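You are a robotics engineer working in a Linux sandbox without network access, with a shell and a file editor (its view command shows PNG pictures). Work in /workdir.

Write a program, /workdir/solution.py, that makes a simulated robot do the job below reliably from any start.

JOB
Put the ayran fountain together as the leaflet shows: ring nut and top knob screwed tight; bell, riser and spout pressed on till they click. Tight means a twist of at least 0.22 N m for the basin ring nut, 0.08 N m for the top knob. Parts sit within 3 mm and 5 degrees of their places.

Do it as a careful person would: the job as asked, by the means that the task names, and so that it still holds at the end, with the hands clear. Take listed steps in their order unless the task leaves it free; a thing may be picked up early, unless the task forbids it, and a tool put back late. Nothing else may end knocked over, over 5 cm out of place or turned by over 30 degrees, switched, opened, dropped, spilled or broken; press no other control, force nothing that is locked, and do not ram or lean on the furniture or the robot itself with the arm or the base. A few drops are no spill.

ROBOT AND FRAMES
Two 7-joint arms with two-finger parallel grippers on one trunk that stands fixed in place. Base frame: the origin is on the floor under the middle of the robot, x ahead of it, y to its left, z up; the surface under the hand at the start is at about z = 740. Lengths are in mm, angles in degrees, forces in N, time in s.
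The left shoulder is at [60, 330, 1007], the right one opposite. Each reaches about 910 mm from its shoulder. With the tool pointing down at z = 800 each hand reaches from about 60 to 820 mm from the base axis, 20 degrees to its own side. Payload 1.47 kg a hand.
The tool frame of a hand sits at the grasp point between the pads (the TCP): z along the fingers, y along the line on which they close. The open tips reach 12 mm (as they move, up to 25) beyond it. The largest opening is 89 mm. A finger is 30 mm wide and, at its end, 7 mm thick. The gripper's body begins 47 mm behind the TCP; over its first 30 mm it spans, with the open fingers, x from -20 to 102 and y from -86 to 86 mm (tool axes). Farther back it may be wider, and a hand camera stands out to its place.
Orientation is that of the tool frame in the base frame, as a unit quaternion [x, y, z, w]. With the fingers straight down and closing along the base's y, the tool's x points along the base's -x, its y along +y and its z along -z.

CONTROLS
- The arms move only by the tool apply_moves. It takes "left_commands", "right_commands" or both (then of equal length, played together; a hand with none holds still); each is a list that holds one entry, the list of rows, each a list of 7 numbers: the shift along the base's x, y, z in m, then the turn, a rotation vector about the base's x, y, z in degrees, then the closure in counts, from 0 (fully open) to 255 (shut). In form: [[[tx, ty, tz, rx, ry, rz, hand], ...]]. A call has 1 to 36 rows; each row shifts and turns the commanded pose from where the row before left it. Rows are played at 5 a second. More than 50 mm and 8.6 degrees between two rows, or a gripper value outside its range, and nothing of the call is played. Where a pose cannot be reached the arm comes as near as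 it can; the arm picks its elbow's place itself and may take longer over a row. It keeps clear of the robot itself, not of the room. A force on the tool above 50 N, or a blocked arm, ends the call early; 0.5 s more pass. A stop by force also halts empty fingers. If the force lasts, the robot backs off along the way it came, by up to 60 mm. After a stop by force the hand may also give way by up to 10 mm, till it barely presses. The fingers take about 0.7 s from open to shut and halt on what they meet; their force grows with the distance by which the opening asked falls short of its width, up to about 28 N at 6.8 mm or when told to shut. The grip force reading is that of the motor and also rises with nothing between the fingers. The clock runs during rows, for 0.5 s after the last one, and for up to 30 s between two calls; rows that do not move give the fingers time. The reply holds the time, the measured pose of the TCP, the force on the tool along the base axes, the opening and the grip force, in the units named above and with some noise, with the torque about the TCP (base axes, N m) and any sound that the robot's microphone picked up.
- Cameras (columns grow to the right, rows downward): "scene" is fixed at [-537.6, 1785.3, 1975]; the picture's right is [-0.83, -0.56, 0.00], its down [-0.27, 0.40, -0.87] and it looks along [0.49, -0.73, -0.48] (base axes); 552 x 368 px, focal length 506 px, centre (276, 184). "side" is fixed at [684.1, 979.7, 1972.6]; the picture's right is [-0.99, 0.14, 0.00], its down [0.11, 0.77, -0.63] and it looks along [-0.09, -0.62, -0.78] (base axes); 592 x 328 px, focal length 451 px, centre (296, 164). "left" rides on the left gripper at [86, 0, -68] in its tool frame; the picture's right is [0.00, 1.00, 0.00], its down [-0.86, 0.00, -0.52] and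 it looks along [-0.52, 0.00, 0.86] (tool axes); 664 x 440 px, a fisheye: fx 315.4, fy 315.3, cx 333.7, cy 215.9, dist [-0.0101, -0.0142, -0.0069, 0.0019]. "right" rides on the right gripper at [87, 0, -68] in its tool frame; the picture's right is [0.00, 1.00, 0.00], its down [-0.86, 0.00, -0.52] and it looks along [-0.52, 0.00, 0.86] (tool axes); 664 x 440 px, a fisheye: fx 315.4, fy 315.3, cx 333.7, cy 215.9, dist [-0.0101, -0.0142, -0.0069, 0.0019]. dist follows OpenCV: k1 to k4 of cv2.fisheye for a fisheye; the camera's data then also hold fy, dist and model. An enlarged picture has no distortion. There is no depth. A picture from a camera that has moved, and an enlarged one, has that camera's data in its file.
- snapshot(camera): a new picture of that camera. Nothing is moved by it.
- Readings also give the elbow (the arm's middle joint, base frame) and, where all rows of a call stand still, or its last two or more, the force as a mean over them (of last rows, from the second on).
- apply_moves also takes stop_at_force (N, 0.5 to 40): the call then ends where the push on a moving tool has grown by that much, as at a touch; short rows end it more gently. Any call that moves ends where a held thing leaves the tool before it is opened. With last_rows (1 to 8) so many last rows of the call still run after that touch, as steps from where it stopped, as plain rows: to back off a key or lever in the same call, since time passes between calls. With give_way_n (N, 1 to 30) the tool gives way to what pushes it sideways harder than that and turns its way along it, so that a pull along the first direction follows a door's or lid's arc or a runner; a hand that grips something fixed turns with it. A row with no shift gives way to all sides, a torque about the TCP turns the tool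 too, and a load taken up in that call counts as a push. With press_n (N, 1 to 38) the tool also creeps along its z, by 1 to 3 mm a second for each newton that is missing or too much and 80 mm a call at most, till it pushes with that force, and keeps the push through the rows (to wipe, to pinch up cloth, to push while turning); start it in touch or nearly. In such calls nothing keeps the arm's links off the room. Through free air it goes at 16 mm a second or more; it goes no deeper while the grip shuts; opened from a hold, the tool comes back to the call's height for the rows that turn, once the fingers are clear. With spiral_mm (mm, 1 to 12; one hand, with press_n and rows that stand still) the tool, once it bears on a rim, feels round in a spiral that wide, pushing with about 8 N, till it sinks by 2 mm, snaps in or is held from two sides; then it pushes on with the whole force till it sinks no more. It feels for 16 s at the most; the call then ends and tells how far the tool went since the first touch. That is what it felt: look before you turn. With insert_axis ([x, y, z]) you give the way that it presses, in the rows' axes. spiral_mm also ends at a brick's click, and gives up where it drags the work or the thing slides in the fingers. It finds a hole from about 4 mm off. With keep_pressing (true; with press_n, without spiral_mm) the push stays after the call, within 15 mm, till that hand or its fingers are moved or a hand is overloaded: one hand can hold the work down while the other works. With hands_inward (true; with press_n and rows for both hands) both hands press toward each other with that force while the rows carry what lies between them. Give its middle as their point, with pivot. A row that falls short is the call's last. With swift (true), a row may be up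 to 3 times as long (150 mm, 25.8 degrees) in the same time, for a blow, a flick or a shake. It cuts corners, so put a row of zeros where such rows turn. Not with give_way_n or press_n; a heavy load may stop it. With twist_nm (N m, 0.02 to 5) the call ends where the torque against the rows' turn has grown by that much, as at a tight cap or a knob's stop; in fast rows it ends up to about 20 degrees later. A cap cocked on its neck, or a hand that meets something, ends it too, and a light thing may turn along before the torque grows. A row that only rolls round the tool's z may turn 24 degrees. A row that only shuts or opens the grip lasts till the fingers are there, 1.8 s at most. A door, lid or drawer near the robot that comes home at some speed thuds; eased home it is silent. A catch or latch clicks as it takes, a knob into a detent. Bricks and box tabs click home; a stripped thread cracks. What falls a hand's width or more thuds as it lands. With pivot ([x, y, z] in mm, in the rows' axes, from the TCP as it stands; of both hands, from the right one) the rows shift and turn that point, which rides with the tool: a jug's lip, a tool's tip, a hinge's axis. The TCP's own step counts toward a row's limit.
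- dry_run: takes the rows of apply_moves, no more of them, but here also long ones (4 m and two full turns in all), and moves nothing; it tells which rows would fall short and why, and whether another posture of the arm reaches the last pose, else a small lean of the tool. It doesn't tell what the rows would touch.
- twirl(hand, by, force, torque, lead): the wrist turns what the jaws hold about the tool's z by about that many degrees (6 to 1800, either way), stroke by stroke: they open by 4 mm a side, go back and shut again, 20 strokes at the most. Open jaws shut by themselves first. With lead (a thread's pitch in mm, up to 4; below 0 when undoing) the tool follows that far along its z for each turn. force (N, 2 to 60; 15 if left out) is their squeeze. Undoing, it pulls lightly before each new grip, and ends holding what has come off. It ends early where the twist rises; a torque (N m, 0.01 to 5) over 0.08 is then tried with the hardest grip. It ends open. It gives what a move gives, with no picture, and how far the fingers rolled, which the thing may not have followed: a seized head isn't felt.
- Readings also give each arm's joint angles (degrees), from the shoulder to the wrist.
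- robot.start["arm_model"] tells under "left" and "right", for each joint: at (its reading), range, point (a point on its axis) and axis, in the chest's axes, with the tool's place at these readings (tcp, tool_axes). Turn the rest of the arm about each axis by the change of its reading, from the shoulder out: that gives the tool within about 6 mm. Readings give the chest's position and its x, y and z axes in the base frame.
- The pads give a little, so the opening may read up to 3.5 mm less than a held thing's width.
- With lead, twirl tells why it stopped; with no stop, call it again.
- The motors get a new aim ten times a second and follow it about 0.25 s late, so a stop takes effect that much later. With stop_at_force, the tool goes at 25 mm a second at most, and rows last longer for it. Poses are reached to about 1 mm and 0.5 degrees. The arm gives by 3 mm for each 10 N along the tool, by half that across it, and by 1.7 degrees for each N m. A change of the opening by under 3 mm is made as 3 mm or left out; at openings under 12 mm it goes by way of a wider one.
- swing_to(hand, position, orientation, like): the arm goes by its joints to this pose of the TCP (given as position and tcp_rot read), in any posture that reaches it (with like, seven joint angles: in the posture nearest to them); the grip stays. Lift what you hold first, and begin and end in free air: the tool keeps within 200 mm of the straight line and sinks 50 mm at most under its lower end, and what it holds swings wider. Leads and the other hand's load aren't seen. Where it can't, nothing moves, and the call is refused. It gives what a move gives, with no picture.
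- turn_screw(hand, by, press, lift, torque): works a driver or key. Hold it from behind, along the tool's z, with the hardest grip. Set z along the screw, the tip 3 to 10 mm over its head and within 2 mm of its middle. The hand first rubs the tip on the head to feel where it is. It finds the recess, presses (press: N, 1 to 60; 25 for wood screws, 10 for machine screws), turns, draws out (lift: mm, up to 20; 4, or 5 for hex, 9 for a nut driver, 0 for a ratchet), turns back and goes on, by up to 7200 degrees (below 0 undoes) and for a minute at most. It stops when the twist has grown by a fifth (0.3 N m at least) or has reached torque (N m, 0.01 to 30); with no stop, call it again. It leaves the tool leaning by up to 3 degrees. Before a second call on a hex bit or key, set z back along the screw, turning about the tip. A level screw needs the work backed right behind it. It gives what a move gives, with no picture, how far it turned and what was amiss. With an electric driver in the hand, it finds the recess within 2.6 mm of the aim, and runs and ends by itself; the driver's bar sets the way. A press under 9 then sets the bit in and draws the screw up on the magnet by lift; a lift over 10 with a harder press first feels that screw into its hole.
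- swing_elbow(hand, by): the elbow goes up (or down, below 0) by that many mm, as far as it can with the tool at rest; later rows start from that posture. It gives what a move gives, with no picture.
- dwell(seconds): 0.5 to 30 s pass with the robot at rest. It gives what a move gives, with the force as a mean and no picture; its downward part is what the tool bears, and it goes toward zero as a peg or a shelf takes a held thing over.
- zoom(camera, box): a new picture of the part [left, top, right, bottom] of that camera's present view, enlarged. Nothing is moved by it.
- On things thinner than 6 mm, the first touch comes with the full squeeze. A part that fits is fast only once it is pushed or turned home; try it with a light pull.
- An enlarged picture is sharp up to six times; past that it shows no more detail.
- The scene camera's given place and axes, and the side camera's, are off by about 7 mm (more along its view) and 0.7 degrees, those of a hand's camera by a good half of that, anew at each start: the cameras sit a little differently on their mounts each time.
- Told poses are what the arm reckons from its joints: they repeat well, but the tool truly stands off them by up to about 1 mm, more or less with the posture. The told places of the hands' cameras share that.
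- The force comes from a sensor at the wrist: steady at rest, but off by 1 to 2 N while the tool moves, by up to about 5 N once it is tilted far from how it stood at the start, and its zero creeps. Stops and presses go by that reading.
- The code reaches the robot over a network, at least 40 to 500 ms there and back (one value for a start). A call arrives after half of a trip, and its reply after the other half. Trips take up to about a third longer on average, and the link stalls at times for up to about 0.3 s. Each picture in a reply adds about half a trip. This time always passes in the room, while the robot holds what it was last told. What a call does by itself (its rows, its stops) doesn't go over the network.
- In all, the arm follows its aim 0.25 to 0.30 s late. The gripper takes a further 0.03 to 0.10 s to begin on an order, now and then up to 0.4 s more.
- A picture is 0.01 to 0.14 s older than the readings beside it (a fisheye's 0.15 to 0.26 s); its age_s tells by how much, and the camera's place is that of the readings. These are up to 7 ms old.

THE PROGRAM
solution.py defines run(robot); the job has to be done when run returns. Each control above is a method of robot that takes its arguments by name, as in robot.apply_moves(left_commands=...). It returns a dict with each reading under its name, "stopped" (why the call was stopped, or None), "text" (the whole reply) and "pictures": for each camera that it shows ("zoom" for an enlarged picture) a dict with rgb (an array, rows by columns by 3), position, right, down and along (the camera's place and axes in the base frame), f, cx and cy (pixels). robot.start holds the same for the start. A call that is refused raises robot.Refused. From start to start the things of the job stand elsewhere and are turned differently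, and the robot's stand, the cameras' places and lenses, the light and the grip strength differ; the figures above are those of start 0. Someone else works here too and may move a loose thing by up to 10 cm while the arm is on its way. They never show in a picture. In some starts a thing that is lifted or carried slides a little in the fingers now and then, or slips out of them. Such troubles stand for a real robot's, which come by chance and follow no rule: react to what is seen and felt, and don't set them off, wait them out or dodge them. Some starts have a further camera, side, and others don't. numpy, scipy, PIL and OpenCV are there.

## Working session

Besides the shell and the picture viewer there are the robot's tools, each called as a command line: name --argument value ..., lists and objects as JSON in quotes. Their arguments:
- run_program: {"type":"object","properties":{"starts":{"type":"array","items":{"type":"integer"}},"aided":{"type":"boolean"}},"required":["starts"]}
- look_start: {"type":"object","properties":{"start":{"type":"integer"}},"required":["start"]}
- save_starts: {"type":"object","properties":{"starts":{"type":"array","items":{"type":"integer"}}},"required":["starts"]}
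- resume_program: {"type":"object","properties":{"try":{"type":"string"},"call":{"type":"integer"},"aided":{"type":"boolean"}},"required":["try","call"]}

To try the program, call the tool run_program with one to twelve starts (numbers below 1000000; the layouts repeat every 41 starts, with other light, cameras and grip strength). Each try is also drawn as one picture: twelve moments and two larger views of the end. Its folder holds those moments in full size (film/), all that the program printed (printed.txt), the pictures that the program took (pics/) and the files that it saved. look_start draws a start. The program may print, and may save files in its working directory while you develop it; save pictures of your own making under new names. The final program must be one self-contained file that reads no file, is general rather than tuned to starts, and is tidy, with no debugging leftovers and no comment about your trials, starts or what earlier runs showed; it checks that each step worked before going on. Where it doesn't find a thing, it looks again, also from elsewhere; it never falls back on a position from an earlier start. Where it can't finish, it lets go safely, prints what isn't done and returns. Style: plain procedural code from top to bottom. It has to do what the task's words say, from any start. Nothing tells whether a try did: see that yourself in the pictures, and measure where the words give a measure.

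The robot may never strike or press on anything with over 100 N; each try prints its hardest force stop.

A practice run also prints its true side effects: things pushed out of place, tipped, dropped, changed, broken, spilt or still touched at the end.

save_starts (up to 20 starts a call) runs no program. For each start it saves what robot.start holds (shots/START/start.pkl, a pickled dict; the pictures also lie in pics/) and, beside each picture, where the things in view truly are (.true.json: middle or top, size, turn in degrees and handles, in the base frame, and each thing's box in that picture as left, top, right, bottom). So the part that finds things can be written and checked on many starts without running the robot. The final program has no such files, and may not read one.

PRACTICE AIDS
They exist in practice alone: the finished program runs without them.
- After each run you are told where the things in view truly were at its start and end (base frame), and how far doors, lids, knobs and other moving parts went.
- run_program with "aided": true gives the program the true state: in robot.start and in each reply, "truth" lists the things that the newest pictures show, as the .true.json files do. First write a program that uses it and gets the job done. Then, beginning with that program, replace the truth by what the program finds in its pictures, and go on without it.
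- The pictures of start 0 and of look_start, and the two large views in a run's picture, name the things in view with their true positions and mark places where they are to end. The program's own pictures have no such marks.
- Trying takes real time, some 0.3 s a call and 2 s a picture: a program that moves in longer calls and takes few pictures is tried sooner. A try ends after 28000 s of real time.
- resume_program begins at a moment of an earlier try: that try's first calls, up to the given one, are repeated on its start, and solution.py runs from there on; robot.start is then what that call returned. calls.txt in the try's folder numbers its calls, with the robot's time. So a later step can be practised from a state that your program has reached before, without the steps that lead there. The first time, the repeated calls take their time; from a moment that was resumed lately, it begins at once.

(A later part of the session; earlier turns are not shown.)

run_program --starts '[90,86,89,92,93,96,97,100,101,103,104,105]'

```text
start 90: the program ran to its end; ended at 1093 s after 421 calls; force stops 0; side effects: none; picture: runs/051_start90/film.png
truly, at the start (base frame, mm): fountain base middle [364.0, -18.0, 788.0], turned 91.0 degrees; basin gasket middle [531.0, -2.0, 744.0], turned 31.0 degrees; copper basin middle [646.0, 324.0, 770.0], turned -101.0 degrees; pump impeller middle [472.0, 292.0, 749.0], turned -177.0 degrees; foam dish middle [763.0, -284.0, 756.0], turned -92.0 degrees; basin ring nut middle [757.0, 104.0, 748.0], turned 87.0 degrees; pump bell middle [755.0, -53.0, 770.0], turned 95.0 degrees; riser tube middle [648.0, 0.0, 753.0], turned -62.0 degrees; twin spout middle [621.0, -367.0, 754.0], turned 148.0 degrees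; top knob middle [589.0, -237.0, 751.0], turned 61.0 degrees; tube stand middle [655.0, -125.0, 751.0], turned -90.0 degrees
truly, at the end (base frame, mm): fountain base middle [364.0, -18.0, 788.0], turned 91.0 degrees; basin gasket middle [364.0, -18.0, 794.0], turned 47.0 degrees; copper basin middle [364.0, -19.0, 829.0], turned -147.0 degrees; pump impeller middle [364.0, -18.0, 831.0], turned -172.0 degrees; foam dish middle [365.0, -18.0, 899.0], turned -79.0 degrees; basin ring nut middle [364.0, -18.0, 810.0], turned 102.0 degrees; pump bell middle [364.0, -18.0, 832.0], turned 144.0 degrees; riser tube middle [364.0, -18.0, 893.0], turned -145.0 degrees; twin spout middle [364.0, -18.0, 943.0], turned 113.0 degrees; top knob middle [364.0, -18.0, 966.0], turned -153.0 degrees
The fountain is put together.

start 86: the program ran to its end; ended at 1576 s after 534 calls; force stops 0; side effects: none; picture: runs/051_start86/film.png
truly, at the start (base frame, mm): fountain base middle [642.0, 42.0, 788.0], turned -68.0 degrees; basin gasket middle [460.0, 68.0, 744.0], turned 142.0 degrees; copper basin middle [656.0, 356.0, 770.0], turned -69.0 degrees; pump impeller middle [380.0, 239.0, 749.0], turned 127.0 degrees; foam dish middle [739.0, -364.0, 756.0], turned 83.0 degrees; basin ring nut middle [348.0, 31.0, 748.0], turned -89.0 degrees; pump bell middle [436.0, -225.0, 770.0], turned -118.0 degrees; riser tube middle [401.0, -100.0, 753.0], turned 94.0 degrees; twin spout middle [453.0, -327.0, 754.0], turned -159.0 degrees; top knob middle [581.0, -219.0, 751.0], turned -155.0 degrees; tube stand middle [655.0, -225.0, 751.0], turned -90.0 degrees
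truly, at the end (base frame, mm): fountain base middle [642.0, 42.0, 788.0], turned -68.0 degrees; basin gasket middle [642.0, 41.0, 794.0], turned 171.0 degrees; copper basin middle [642.0, 43.0, 829.0], turned -99.0 degrees; pump impeller middle [642.0, 42.0, 831.0], turned 120.0 degrees; foam dish middle [507.0, -103.0, 756.0], turned 173.0 degrees; basin ring nut middle [642.0, 42.0, 810.0], turned -87.0 degrees; pump bell middle [496.0, -133.0, 791.0], turned -79.0 degrees; riser tube middle [401.0, -100.0, 753.0], turned 94.0 degrees; twin spout middle [453.0, -327.0, 754.0], turned -159.0 degrees; top knob middle [550.0, -227.0, 752.0], turned -65.0 degrees
Starting over: the bell slipped out of the fingers
Starting over: the bell is not as it was
Starting over: the fingers missed the bell
Starting over: the bell is not as it was
Starting over: the bell is not as it was
Starting over: the bell is not as it was
Starting over: the bell is not as it was
Starting over: the bell is not as it was
Not mounted: bell, riser, dish, spout, knob

start 89: the program ran to its end; ended at 1103 s after 465 calls; force stops 0; side effects: none; picture: runs/051_start89/film.png
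truly, at the start (base frame, mm): fountain base middle [680.0, 99.0, 788.0], turned 75.0 degrees; basin gasket middle [499.0, -123.0, 744.0], turned 145.0 degrees; copper basin middle [685.0, 384.0, 770.0], turned -35.0 degrees; pump impeller middle [470.0, 326.0, 749.0], turned -141.0 degrees; foam dish middle [648.0, -257.0, 756.0], turned -94.0 degrees; basin ring nut middle [470.0, 84.0, 748.0], turned -41.0 degrees; pump bell middle [763.0, -144.0, 770.0], turned 63.0 degrees; riser tube middle [643.0, -377.0, 753.0], turned -109.0 degrees; twin spout middle [463.0, -338.0, 754.0], turned -114.0 degrees; top knob middle [607.0, -49.0, 751.0], turned -107.0 degrees; tube stand middle [655.0, -125.0, 751.0], turned -90.0 degrees
truly, at the end (base frame, mm): fountain base middle [645.0, 102.0, 788.0], turned 76.0 degrees; basin gasket middle [644.0, 102.0, 794.0], turned -138.0 degrees; copper basin middle [645.0, 103.0, 829.0], turned -50.0 degrees; pump impeller middle [645.0, 102.0, 831.0], turned 165.0 degrees; foam dish middle [646.0, 102.0, 899.0], turned -57.0 degrees; basin ring nut middle [645.0, 102.0, 810.0], turned 83.0 degrees; pump bell middle [645.0, 102.0, 832.0], turned 62.0 degrees; riser tube middle [645.0, 102.0, 893.0], turned -142.0 degrees; twin spout middle [645.0, 102.0, 943.0], turned 151.0 degrees; top knob middle [645.0, 102.0, 966.0], turned -116.0 degrees
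Starting over: the bell is not as it was
The fountain is put together.

start 92: the program ran to its end; ended at 932 s after 402 calls; force stops 0; side effects: none; picture: runs/051_start92/film.png
truly, at the start (base frame, mm): fountain base middle [678.0, 101.0, 788.0], turned -82.0 degrees; basin gasket middle [464.0, 123.0, 744.0], turned 60.0 degrees; copper basin middle [693.0, 333.0, 770.0], turned 4.0 degrees; pump impeller middle [445.0, 447.0, 749.0], turned -114.0 degrees; foam dish middle [778.0, -173.0, 756.0], turned -81.0 degrees; basin ring nut middle [539.0, 272.0, 748.0], turned -72.0 degrees; pump bell middle [546.0, -176.0, 770.0], turned -157.0 degrees; riser tube middle [525.0, -67.0, 753.0], turned 33.0 degrees; twin spout middle [445.0, -300.0, 754.0], turned 153.0 degrees; top knob middle [714.0, -273.0, 751.0], turned -17.0 degrees; tube stand middle [655.0, -75.0, 751.0], turned -90.0 degrees
truly, at the end (base frame, mm): fountain base middle [645.0, 107.0, 788.0], turned -77.0 degrees; basin gasket middle [645.0, 108.0, 794.0], turned 105.0 degrees; copper basin middle [645.0, 108.0, 829.0], turned -11.0 degrees; pump impeller middle [645.0, 107.0, 831.0], turned -171.0 degrees; foam dish middle [645.0, 107.0, 900.0], turned 56.0 degrees; basin ring nut middle [645.0, 107.0, 810.0], turned -99.0 degrees; pump bell middle [645.0, 107.0, 833.0], turned -134.0 degrees; riser tube middle [645.0, 107.0, 894.0], turned -86.0 degrees; twin spout middle [645.0, 107.0, 944.0], turned 149.0 degrees; top knob middle [645.0, 107.0, 966.0], turned -134.0 degrees
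The fountain is put together.

start 93: the program ran to its end; ended at 1171 s after 515 calls; force stops 0; side effects: none; picture: runs/051_start93/film.png
truly, at the start (base frame, mm): fountain base middle [484.0, 69.0, 788.0], turned -172.0 degrees; basin gasket middle [659.0, 116.0, 744.0], turned -67.0 degrees; copper basin middle [616.0, 399.0, 770.0], turned 6.0 degrees; pump impeller middle [354.0, 245.0, 749.0], turned -51.0 degrees; foam dish middle [832.0, -216.0, 756.0], turned -72.0 degrees; basin ring nut middle [531.0, 217.0, 748.0], turned -65.0 degrees; pump bell middle [496.0, -128.0, 770.0], turned -107.0 degrees; riser tube middle [726.0, -175.0, 753.0], turned 132.0 degrees; twin spout middle [657.0, -326.0, 754.0], turned 67.0 degrees; top knob middle [420.0, -188.0, 751.0], turned 13.0 degrees; tube stand middle [655.0, -125.0, 751.0], turned -90.0 degrees
truly, at the end (base frame, mm): fountain base middle [484.0, 69.0, 788.0], turned -172.0 degrees; basin gasket middle [483.0, 69.0, 794.0], turned -66.0 degrees; copper basin middle [485.0, 69.0, 829.0], turned -25.0 degrees; pump impeller middle [484.0, 69.0, 831.0], turned -80.0 degrees; foam dish middle [484.0, 69.0, 899.0], turned -99.0 degrees; basin ring nut middle [484.0, 69.0, 810.0], turned -51.0 degrees; pump bell middle [484.0, 69.0, 833.0], turned -101.0 degrees; riser tube middle [484.0, 69.0, 893.0], turned -175.0 degrees; twin spout middle [484.0, 69.0, 943.0], turned 135.0 degrees; top knob middle [484.0, 69.0, 966.0], turned 173.0 degrees
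Starting over: the riser slipped out of the fingers
Starting over: the knob slipped out of the fingers
Starting over: the knob slipped out of the fingers
The fountain is put together.

start 96: the program ran to its end; ended at 1210 s after 478 calls; force stops 0; side effects: none; picture: runs/051_start96/film.png
truly, at the start (base frame, mm): fountain base middle [669.0, 170.0, 788.0], turned 157.0 degrees; basin gasket middle [473.0, 75.0, 744.0], turned -101.0 degrees; copper basin middle [653.0, 463.0, 770.0], turned -87.0 degrees; pump impeller middle [448.0, 373.0, 749.0], turned -66.0 degrees; foam dish middle [720.0, -181.0, 756.0], turned 129.0 degrees; basin ring nut middle [501.0, 463.0, 748.0], turned 3.0 degrees; pump bell middle [558.0, -28.0, 770.0], turned -34.0 degrees; riser tube middle [491.0, 216.0, 753.0], turned 96.0 degrees; twin spout middle [427.0, -134.0, 754.0], turned -107.0 degrees; top knob middle [416.0, 139.0, 751.0], turned -173.0 degrees; tube stand middle [655.0, -25.0, 751.0], turned -90.0 degrees
truly, at the end (base frame, mm): fountain base middle [669.0, 170.0, 788.0], turned 157.0 degrees; basin gasket middle [668.0, 170.0, 794.0], turned 34.0 degrees; copper basin middle [669.0, 171.0, 829.0], turned -103.0 degrees; pump impeller middle [669.0, 170.0, 831.0], turned -114.0 degrees; foam dish middle [669.0, 171.0, 899.0], turned -178.0 degrees; basin ring nut middle [669.0, 170.0, 810.0], turned -39.0 degrees; pump bell middle [669.0, 171.0, 832.0], turned -20.0 degrees; riser tube middle [669.0, 171.0, 893.0], turned -83.0 degrees; twin spout middle [669.0, 171.0, 943.0], turned 157.0 degrees; top knob middle [669.0, 171.0, 966.0], turned -98.0 degrees
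Starting over: the dish is not as it was
The fountain is put together.

start 97: the program ran to its end; ended at 938 s after 416 calls; force stops 0; side effects: none; picture: runs/051_start97/film.png
truly, at the start (base frame, mm): fountain base middle [612.0, 90.0, 788.0], turned -90.0 degrees; basin gasket middle [470.0, -4.0, 744.0], turned 102.0 degrees; copper basin middle [685.0, 350.0, 770.0], turned -5.0 degrees; pump impeller middle [422.0, 79.0, 749.0], turned -1.0 degrees; foam dish middle [354.0, -116.0, 756.0], turned 8.0 degrees; basin ring nut middle [466.0, 316.0, 748.0], turned -133.0 degrees; pump bell middle [551.0, -100.0, 770.0], turned -22.0 degrees; riser tube middle [570.0, -185.0, 753.0], turned -143.0 degrees; twin spout middle [671.0, -168.0, 754.0], turned 147.0 degrees; top knob middle [795.0, -210.0, 751.0], turned -24.0 degrees; tube stand middle [655.0, -75.0, 751.0], turned -90.0 degrees
truly, at the end (base frame, mm): fountain base middle [612.0, 90.0, 788.0], turned -90.0 degrees; basin gasket middle [611.0, 91.0, 794.0], turned 162.0 degrees; copper basin middle [612.0, 91.0, 829.0], turned -21.0 degrees; pump impeller middle [612.0, 90.0, 831.0], turned -5.0 degrees; foam dish middle [612.0, 90.0, 900.0], turned 34.0 degrees; basin ring nut middle [612.0, 90.0, 810.0], turned -174.0 degrees; pump bell middle [612.0, 90.0, 833.0], turned -2.0 degrees; riser tube middle [612.0, 90.0, 894.0], turned -140.0 degrees; twin spout middle [612.0, 90.0, 944.0], turned 140.0 degrees; top knob middle [612.0, 90.0, 966.0], turned -130.0 degrees
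The fountain is put together.

start 100: the program ran to its end; ended at 1208 s after 448 calls; force stops 1, the hardest at 50 N; side effects: none; picture: runs/051_start100/film.png
truly, at the start (base frame, mm): fountain base middle [665.0, 136.0, 788.0], turned -11.0 degrees; basin gasket middle [492.0, 378.0, 744.0], turned -36.0 degrees; copper basin middle [693.0, 476.0, 770.0], turned 39.0 degrees; pump impeller middle [600.0, 277.0, 749.0], turned 31.0 degrees; foam dish middle [617.0, -242.0, 756.0], turned 167.0 degrees; basin ring nut middle [472.0, 94.0, 748.0], turned 28.0 degrees; pump bell middle [446.0, 218.0, 770.0], turned 131.0 degrees; riser tube middle [724.0, -102.0, 753.0], turned 160.0 degrees; twin spout middle [431.0, -98.0, 754.0], turned 42.0 degrees; top knob middle [508.0, -19.0, 751.0], turned 145.0 degrees; tube stand middle [655.0, -25.0, 751.0], turned -90.0 degrees
truly, at the end (base frame, mm): fountain base middle [665.0, 136.0, 788.0], turned -11.0 degrees; basin gasket middle [665.0, 136.0, 794.0], turned -52.0 degrees; copper basin middle [666.0, 135.0, 829.0], turned 10.0 degrees; pump impeller middle [665.0, 136.0, 831.0], turned -7.0 degrees; foam dish middle [666.0, 136.0, 899.0], turned -118.0 degrees; basin ring nut middle [665.0, 136.0, 810.0], turned 37.0 degrees; pump bell middle [665.0, 136.0, 832.0], turned 124.0 degrees; riser tube middle [665.0, 136.0, 893.0], turned -131.0 degrees; twin spout middle [665.0, 136.0, 943.0], turned 147.0 degrees; top knob middle [665.0, 136.0, 966.0], turned -104.0 degrees
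Starting over: the dish is not as it was
The fountain is put together.

start 101: the program ran to its end; ended at 995 s after 410 calls; force stops 0; side effects: none; picture: runs/051_start101/film.png
truly, at the start (base frame, mm): fountain base middle [638.0, 158.0, 788.0], turned 86.0 degrees; basin gasket middle [377.0, 384.0, 744.0], turned -146.0 degrees; copper basin middle [731.0, 388.0, 770.0], turned -180.0 degrees; pump impeller middle [572.0, 435.0, 749.0], turned 168.0 degrees; foam dish middle [743.0, -304.0, 756.0], turned -128.0 degrees; basin ring nut middle [520.0, 332.0, 748.0], turned -34.0 degrees; pump bell middle [432.0, 65.0, 770.0], turned -78.0 degrees; riser tube middle [456.0, -74.0, 753.0], turned -147.0 degrees; twin spout middle [513.0, -355.0, 754.0], turned -124.0 degrees; top knob middle [528.0, -273.0, 751.0], turned -41.0 degrees; tube stand middle [655.0, -125.0, 751.0], turned -90.0 degrees
truly, at the end (base frame, mm): fountain base middle [638.0, 158.0, 788.0], turned 86.0 degrees; basin gasket middle [637.0, 158.0, 794.0], turned 168.0 degrees; copper basin middle [638.0, 159.0, 829.0], turned 149.0 degrees; pump impeller middle [638.0, 158.0, 831.0], turned 176.0 degrees; foam dish middle [639.0, 158.0, 900.0], turned -84.0 degrees; basin ring nut middle [638.0, 158.0, 810.0], turned -66.0 degrees; pump bell middle [638.0, 158.0, 833.0], turned -70.0 degrees; riser tube middle [638.0, 158.0, 894.0], turned -126.0 degrees; twin spout middle [638.0, 158.0, 944.0], turned 144.0 degrees; top knob middle [638.0, 158.0, 966.0], turned -152.0 degrees
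Starting over: the knob is not as it was
The fountain is put together.

start 103: the program ran to its end; ended at 1034 s after 438 calls; force stops 0; side effects: none; picture: runs/051_start103/film.png
truly, at the start (base frame, mm): fountain base middle [685.0, 102.0, 788.0], turned -89.0 degrees; basin gasket middle [654.0, 295.0, 744.0], turned -171.0 degrees; copper basin middle [735.0, 512.0, 770.0], turned 5.0 degrees; pump impeller middle [423.0, 274.0, 749.0], turned 143.0 degrees; foam dish middle [768.0, -223.0, 756.0], turned 73.0 degrees; basin ring nut middle [750.0, 323.0, 748.0], turned -9.0 degrees; pump bell middle [466.0, 53.0, 770.0], turned 15.0 degrees; riser tube middle [594.0, -224.0, 753.0], turned -124.0 degrees; twin spout middle [573.0, -64.0, 754.0], turned 138.0 degrees; top knob middle [677.0, -113.0, 751.0], turned 101.0 degrees; tube stand middle [755.0, -75.0, 751.0], turned -90.0 degrees
truly, at the end (base frame, mm): fountain base middle [650.0, 115.0, 788.0], turned -93.0 degrees; basin gasket middle [649.0, 115.0, 794.0], turned 175.0 degrees; copper basin middle [650.0, 114.0, 829.0], turned -24.0 degrees; pump impeller middle [650.0, 115.0, 831.0], turned 177.0 degrees; foam dish middle [651.0, 115.0, 900.0], turned 1.0 degrees; basin ring nut middle [650.0, 115.0, 810.0], turned -36.0 degrees; pump bell middle [650.0, 115.0, 833.0], turned 15.0 degrees; riser tube middle [650.0, 115.0, 894.0], turned -108.0 degrees; twin spout middle [650.0, 115.0, 944.0], turned 151.0 degrees; top knob middle [650.0, 115.0, 966.0], turned -12.0 degrees
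Starting over: the fingers missed the bell
The fountain is put together.

start 104: the program ran to its end; ended at 1309 s after 570 calls; force stops 0; side effects: none; picture: runs/051_start104/film.png
truly, at the start (base frame, mm): fountain base middle [581.0, 85.0, 788.0], turned -94.0 degrees; basin gasket middle [751.0, 189.0, 744.0], turned 135.0 degrees; copper basin middle [690.0, 426.0, 770.0], turned 35.0 degrees; pump impeller middle [378.0, 269.0, 749.0], turned -159.0 degrees; foam dish middle [642.0, -321.0, 756.0], turned 6.0 degrees; basin ring nut middle [432.0, 130.0, 748.0], turned 47.0 degrees; pump bell middle [420.0, -25.0, 770.0], turned -23.0 degrees; riser tube middle [737.0, 92.0, 753.0], turned 130.0 degrees; twin spout middle [450.0, -173.0, 754.0], turned -82.0 degrees; top knob middle [559.0, -116.0, 751.0], turned -85.0 degrees; tube stand middle [655.0, -125.0, 751.0], turned -90.0 degrees
truly, at the end (base frame, mm): fountain base middle [581.0, 85.0, 788.0], turned -94.0 degrees; basin gasket middle [581.0, 85.0, 794.0], turned 135.0 degrees; copper basin middle [581.0, 85.0, 829.0], turned 4.0 degrees; pump impeller middle [581.0, 85.0, 831.0], turned 169.0 degrees; foam dish middle [581.0, 85.0, 900.0], turned 71.0 degrees; basin ring nut middle [581.0, 85.0, 810.0], turned 32.0 degrees; pump bell middle [581.0, 85.0, 833.0], turned -7.0 degrees; riser tube middle [581.0, 85.0, 894.0], turned 16.0 degrees; twin spout middle [581.0, 85.0, 944.0], turned 144.0 degrees; top knob middle [581.0, 85.0, 966.0], turned -114.0 degrees
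Starting over: the riser slipped out of the fingers
Starting over: the fingers missed the dish
Starting over: the riser slipped out of the fingers
The fountain is put together.

start 105: the program ran to its end; ended at 1140 s after 463 calls; force stops 0; side effects: none; picture: runs/051_start105/film.png
truly, at the start (base frame, mm): fountain base middle [700.0, 61.0, 788.0], turned 120.0 degrees; basin gasket middle [533.0, 104.0, 744.0], turned 145.0 degrees; copper basin middle [711.0, 315.0, 770.0], turned -79.0 degrees; pump impeller middle [530.0, 381.0, 749.0], turned -113.0 degrees; foam dish middle [683.0, -309.0, 756.0], turned -69.0 degrees; basin ring nut middle [362.0, 313.0, 748.0], turned 39.0 degrees; pump bell middle [490.0, -16.0, 770.0], turned -40.0 degrees; riser tube middle [447.0, -254.0, 753.0], turned -74.0 degrees; twin spout middle [440.0, -137.0, 754.0], turned -150.0 degrees; top knob middle [617.0, -198.0, 751.0], turned -172.0 degrees; tube stand middle [655.0, -125.0, 751.0], turned -90.0 degrees
truly, at the end (base frame, mm): fountain base middle [650.0, 77.0, 788.0], turned 122.0 degrees; basin gasket middle [650.0, 77.0, 794.0], turned 177.0 degrees; copper basin middle [650.0, 77.0, 829.0], turned -95.0 degrees; pump impeller middle [650.0, 77.0, 831.0], turned -148.0 degrees; foam dish middle [650.0, 77.0, 900.0], turned -19.0 degrees; basin ring nut middle [650.0, 77.0, 810.0], turned -2.0 degrees; pump bell middle [650.0, 77.0, 833.0], turned -44.0 degrees; riser tube middle [650.0, 77.0, 894.0], turned -135.0 degrees; twin spout middle [650.0, 77.0, 944.0], turned 134.0 degrees; top knob middle [650.0, 77.0, 966.0], turned -120.0 degrees
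Starting over: the base is not as it was
The fountain is put together.
```

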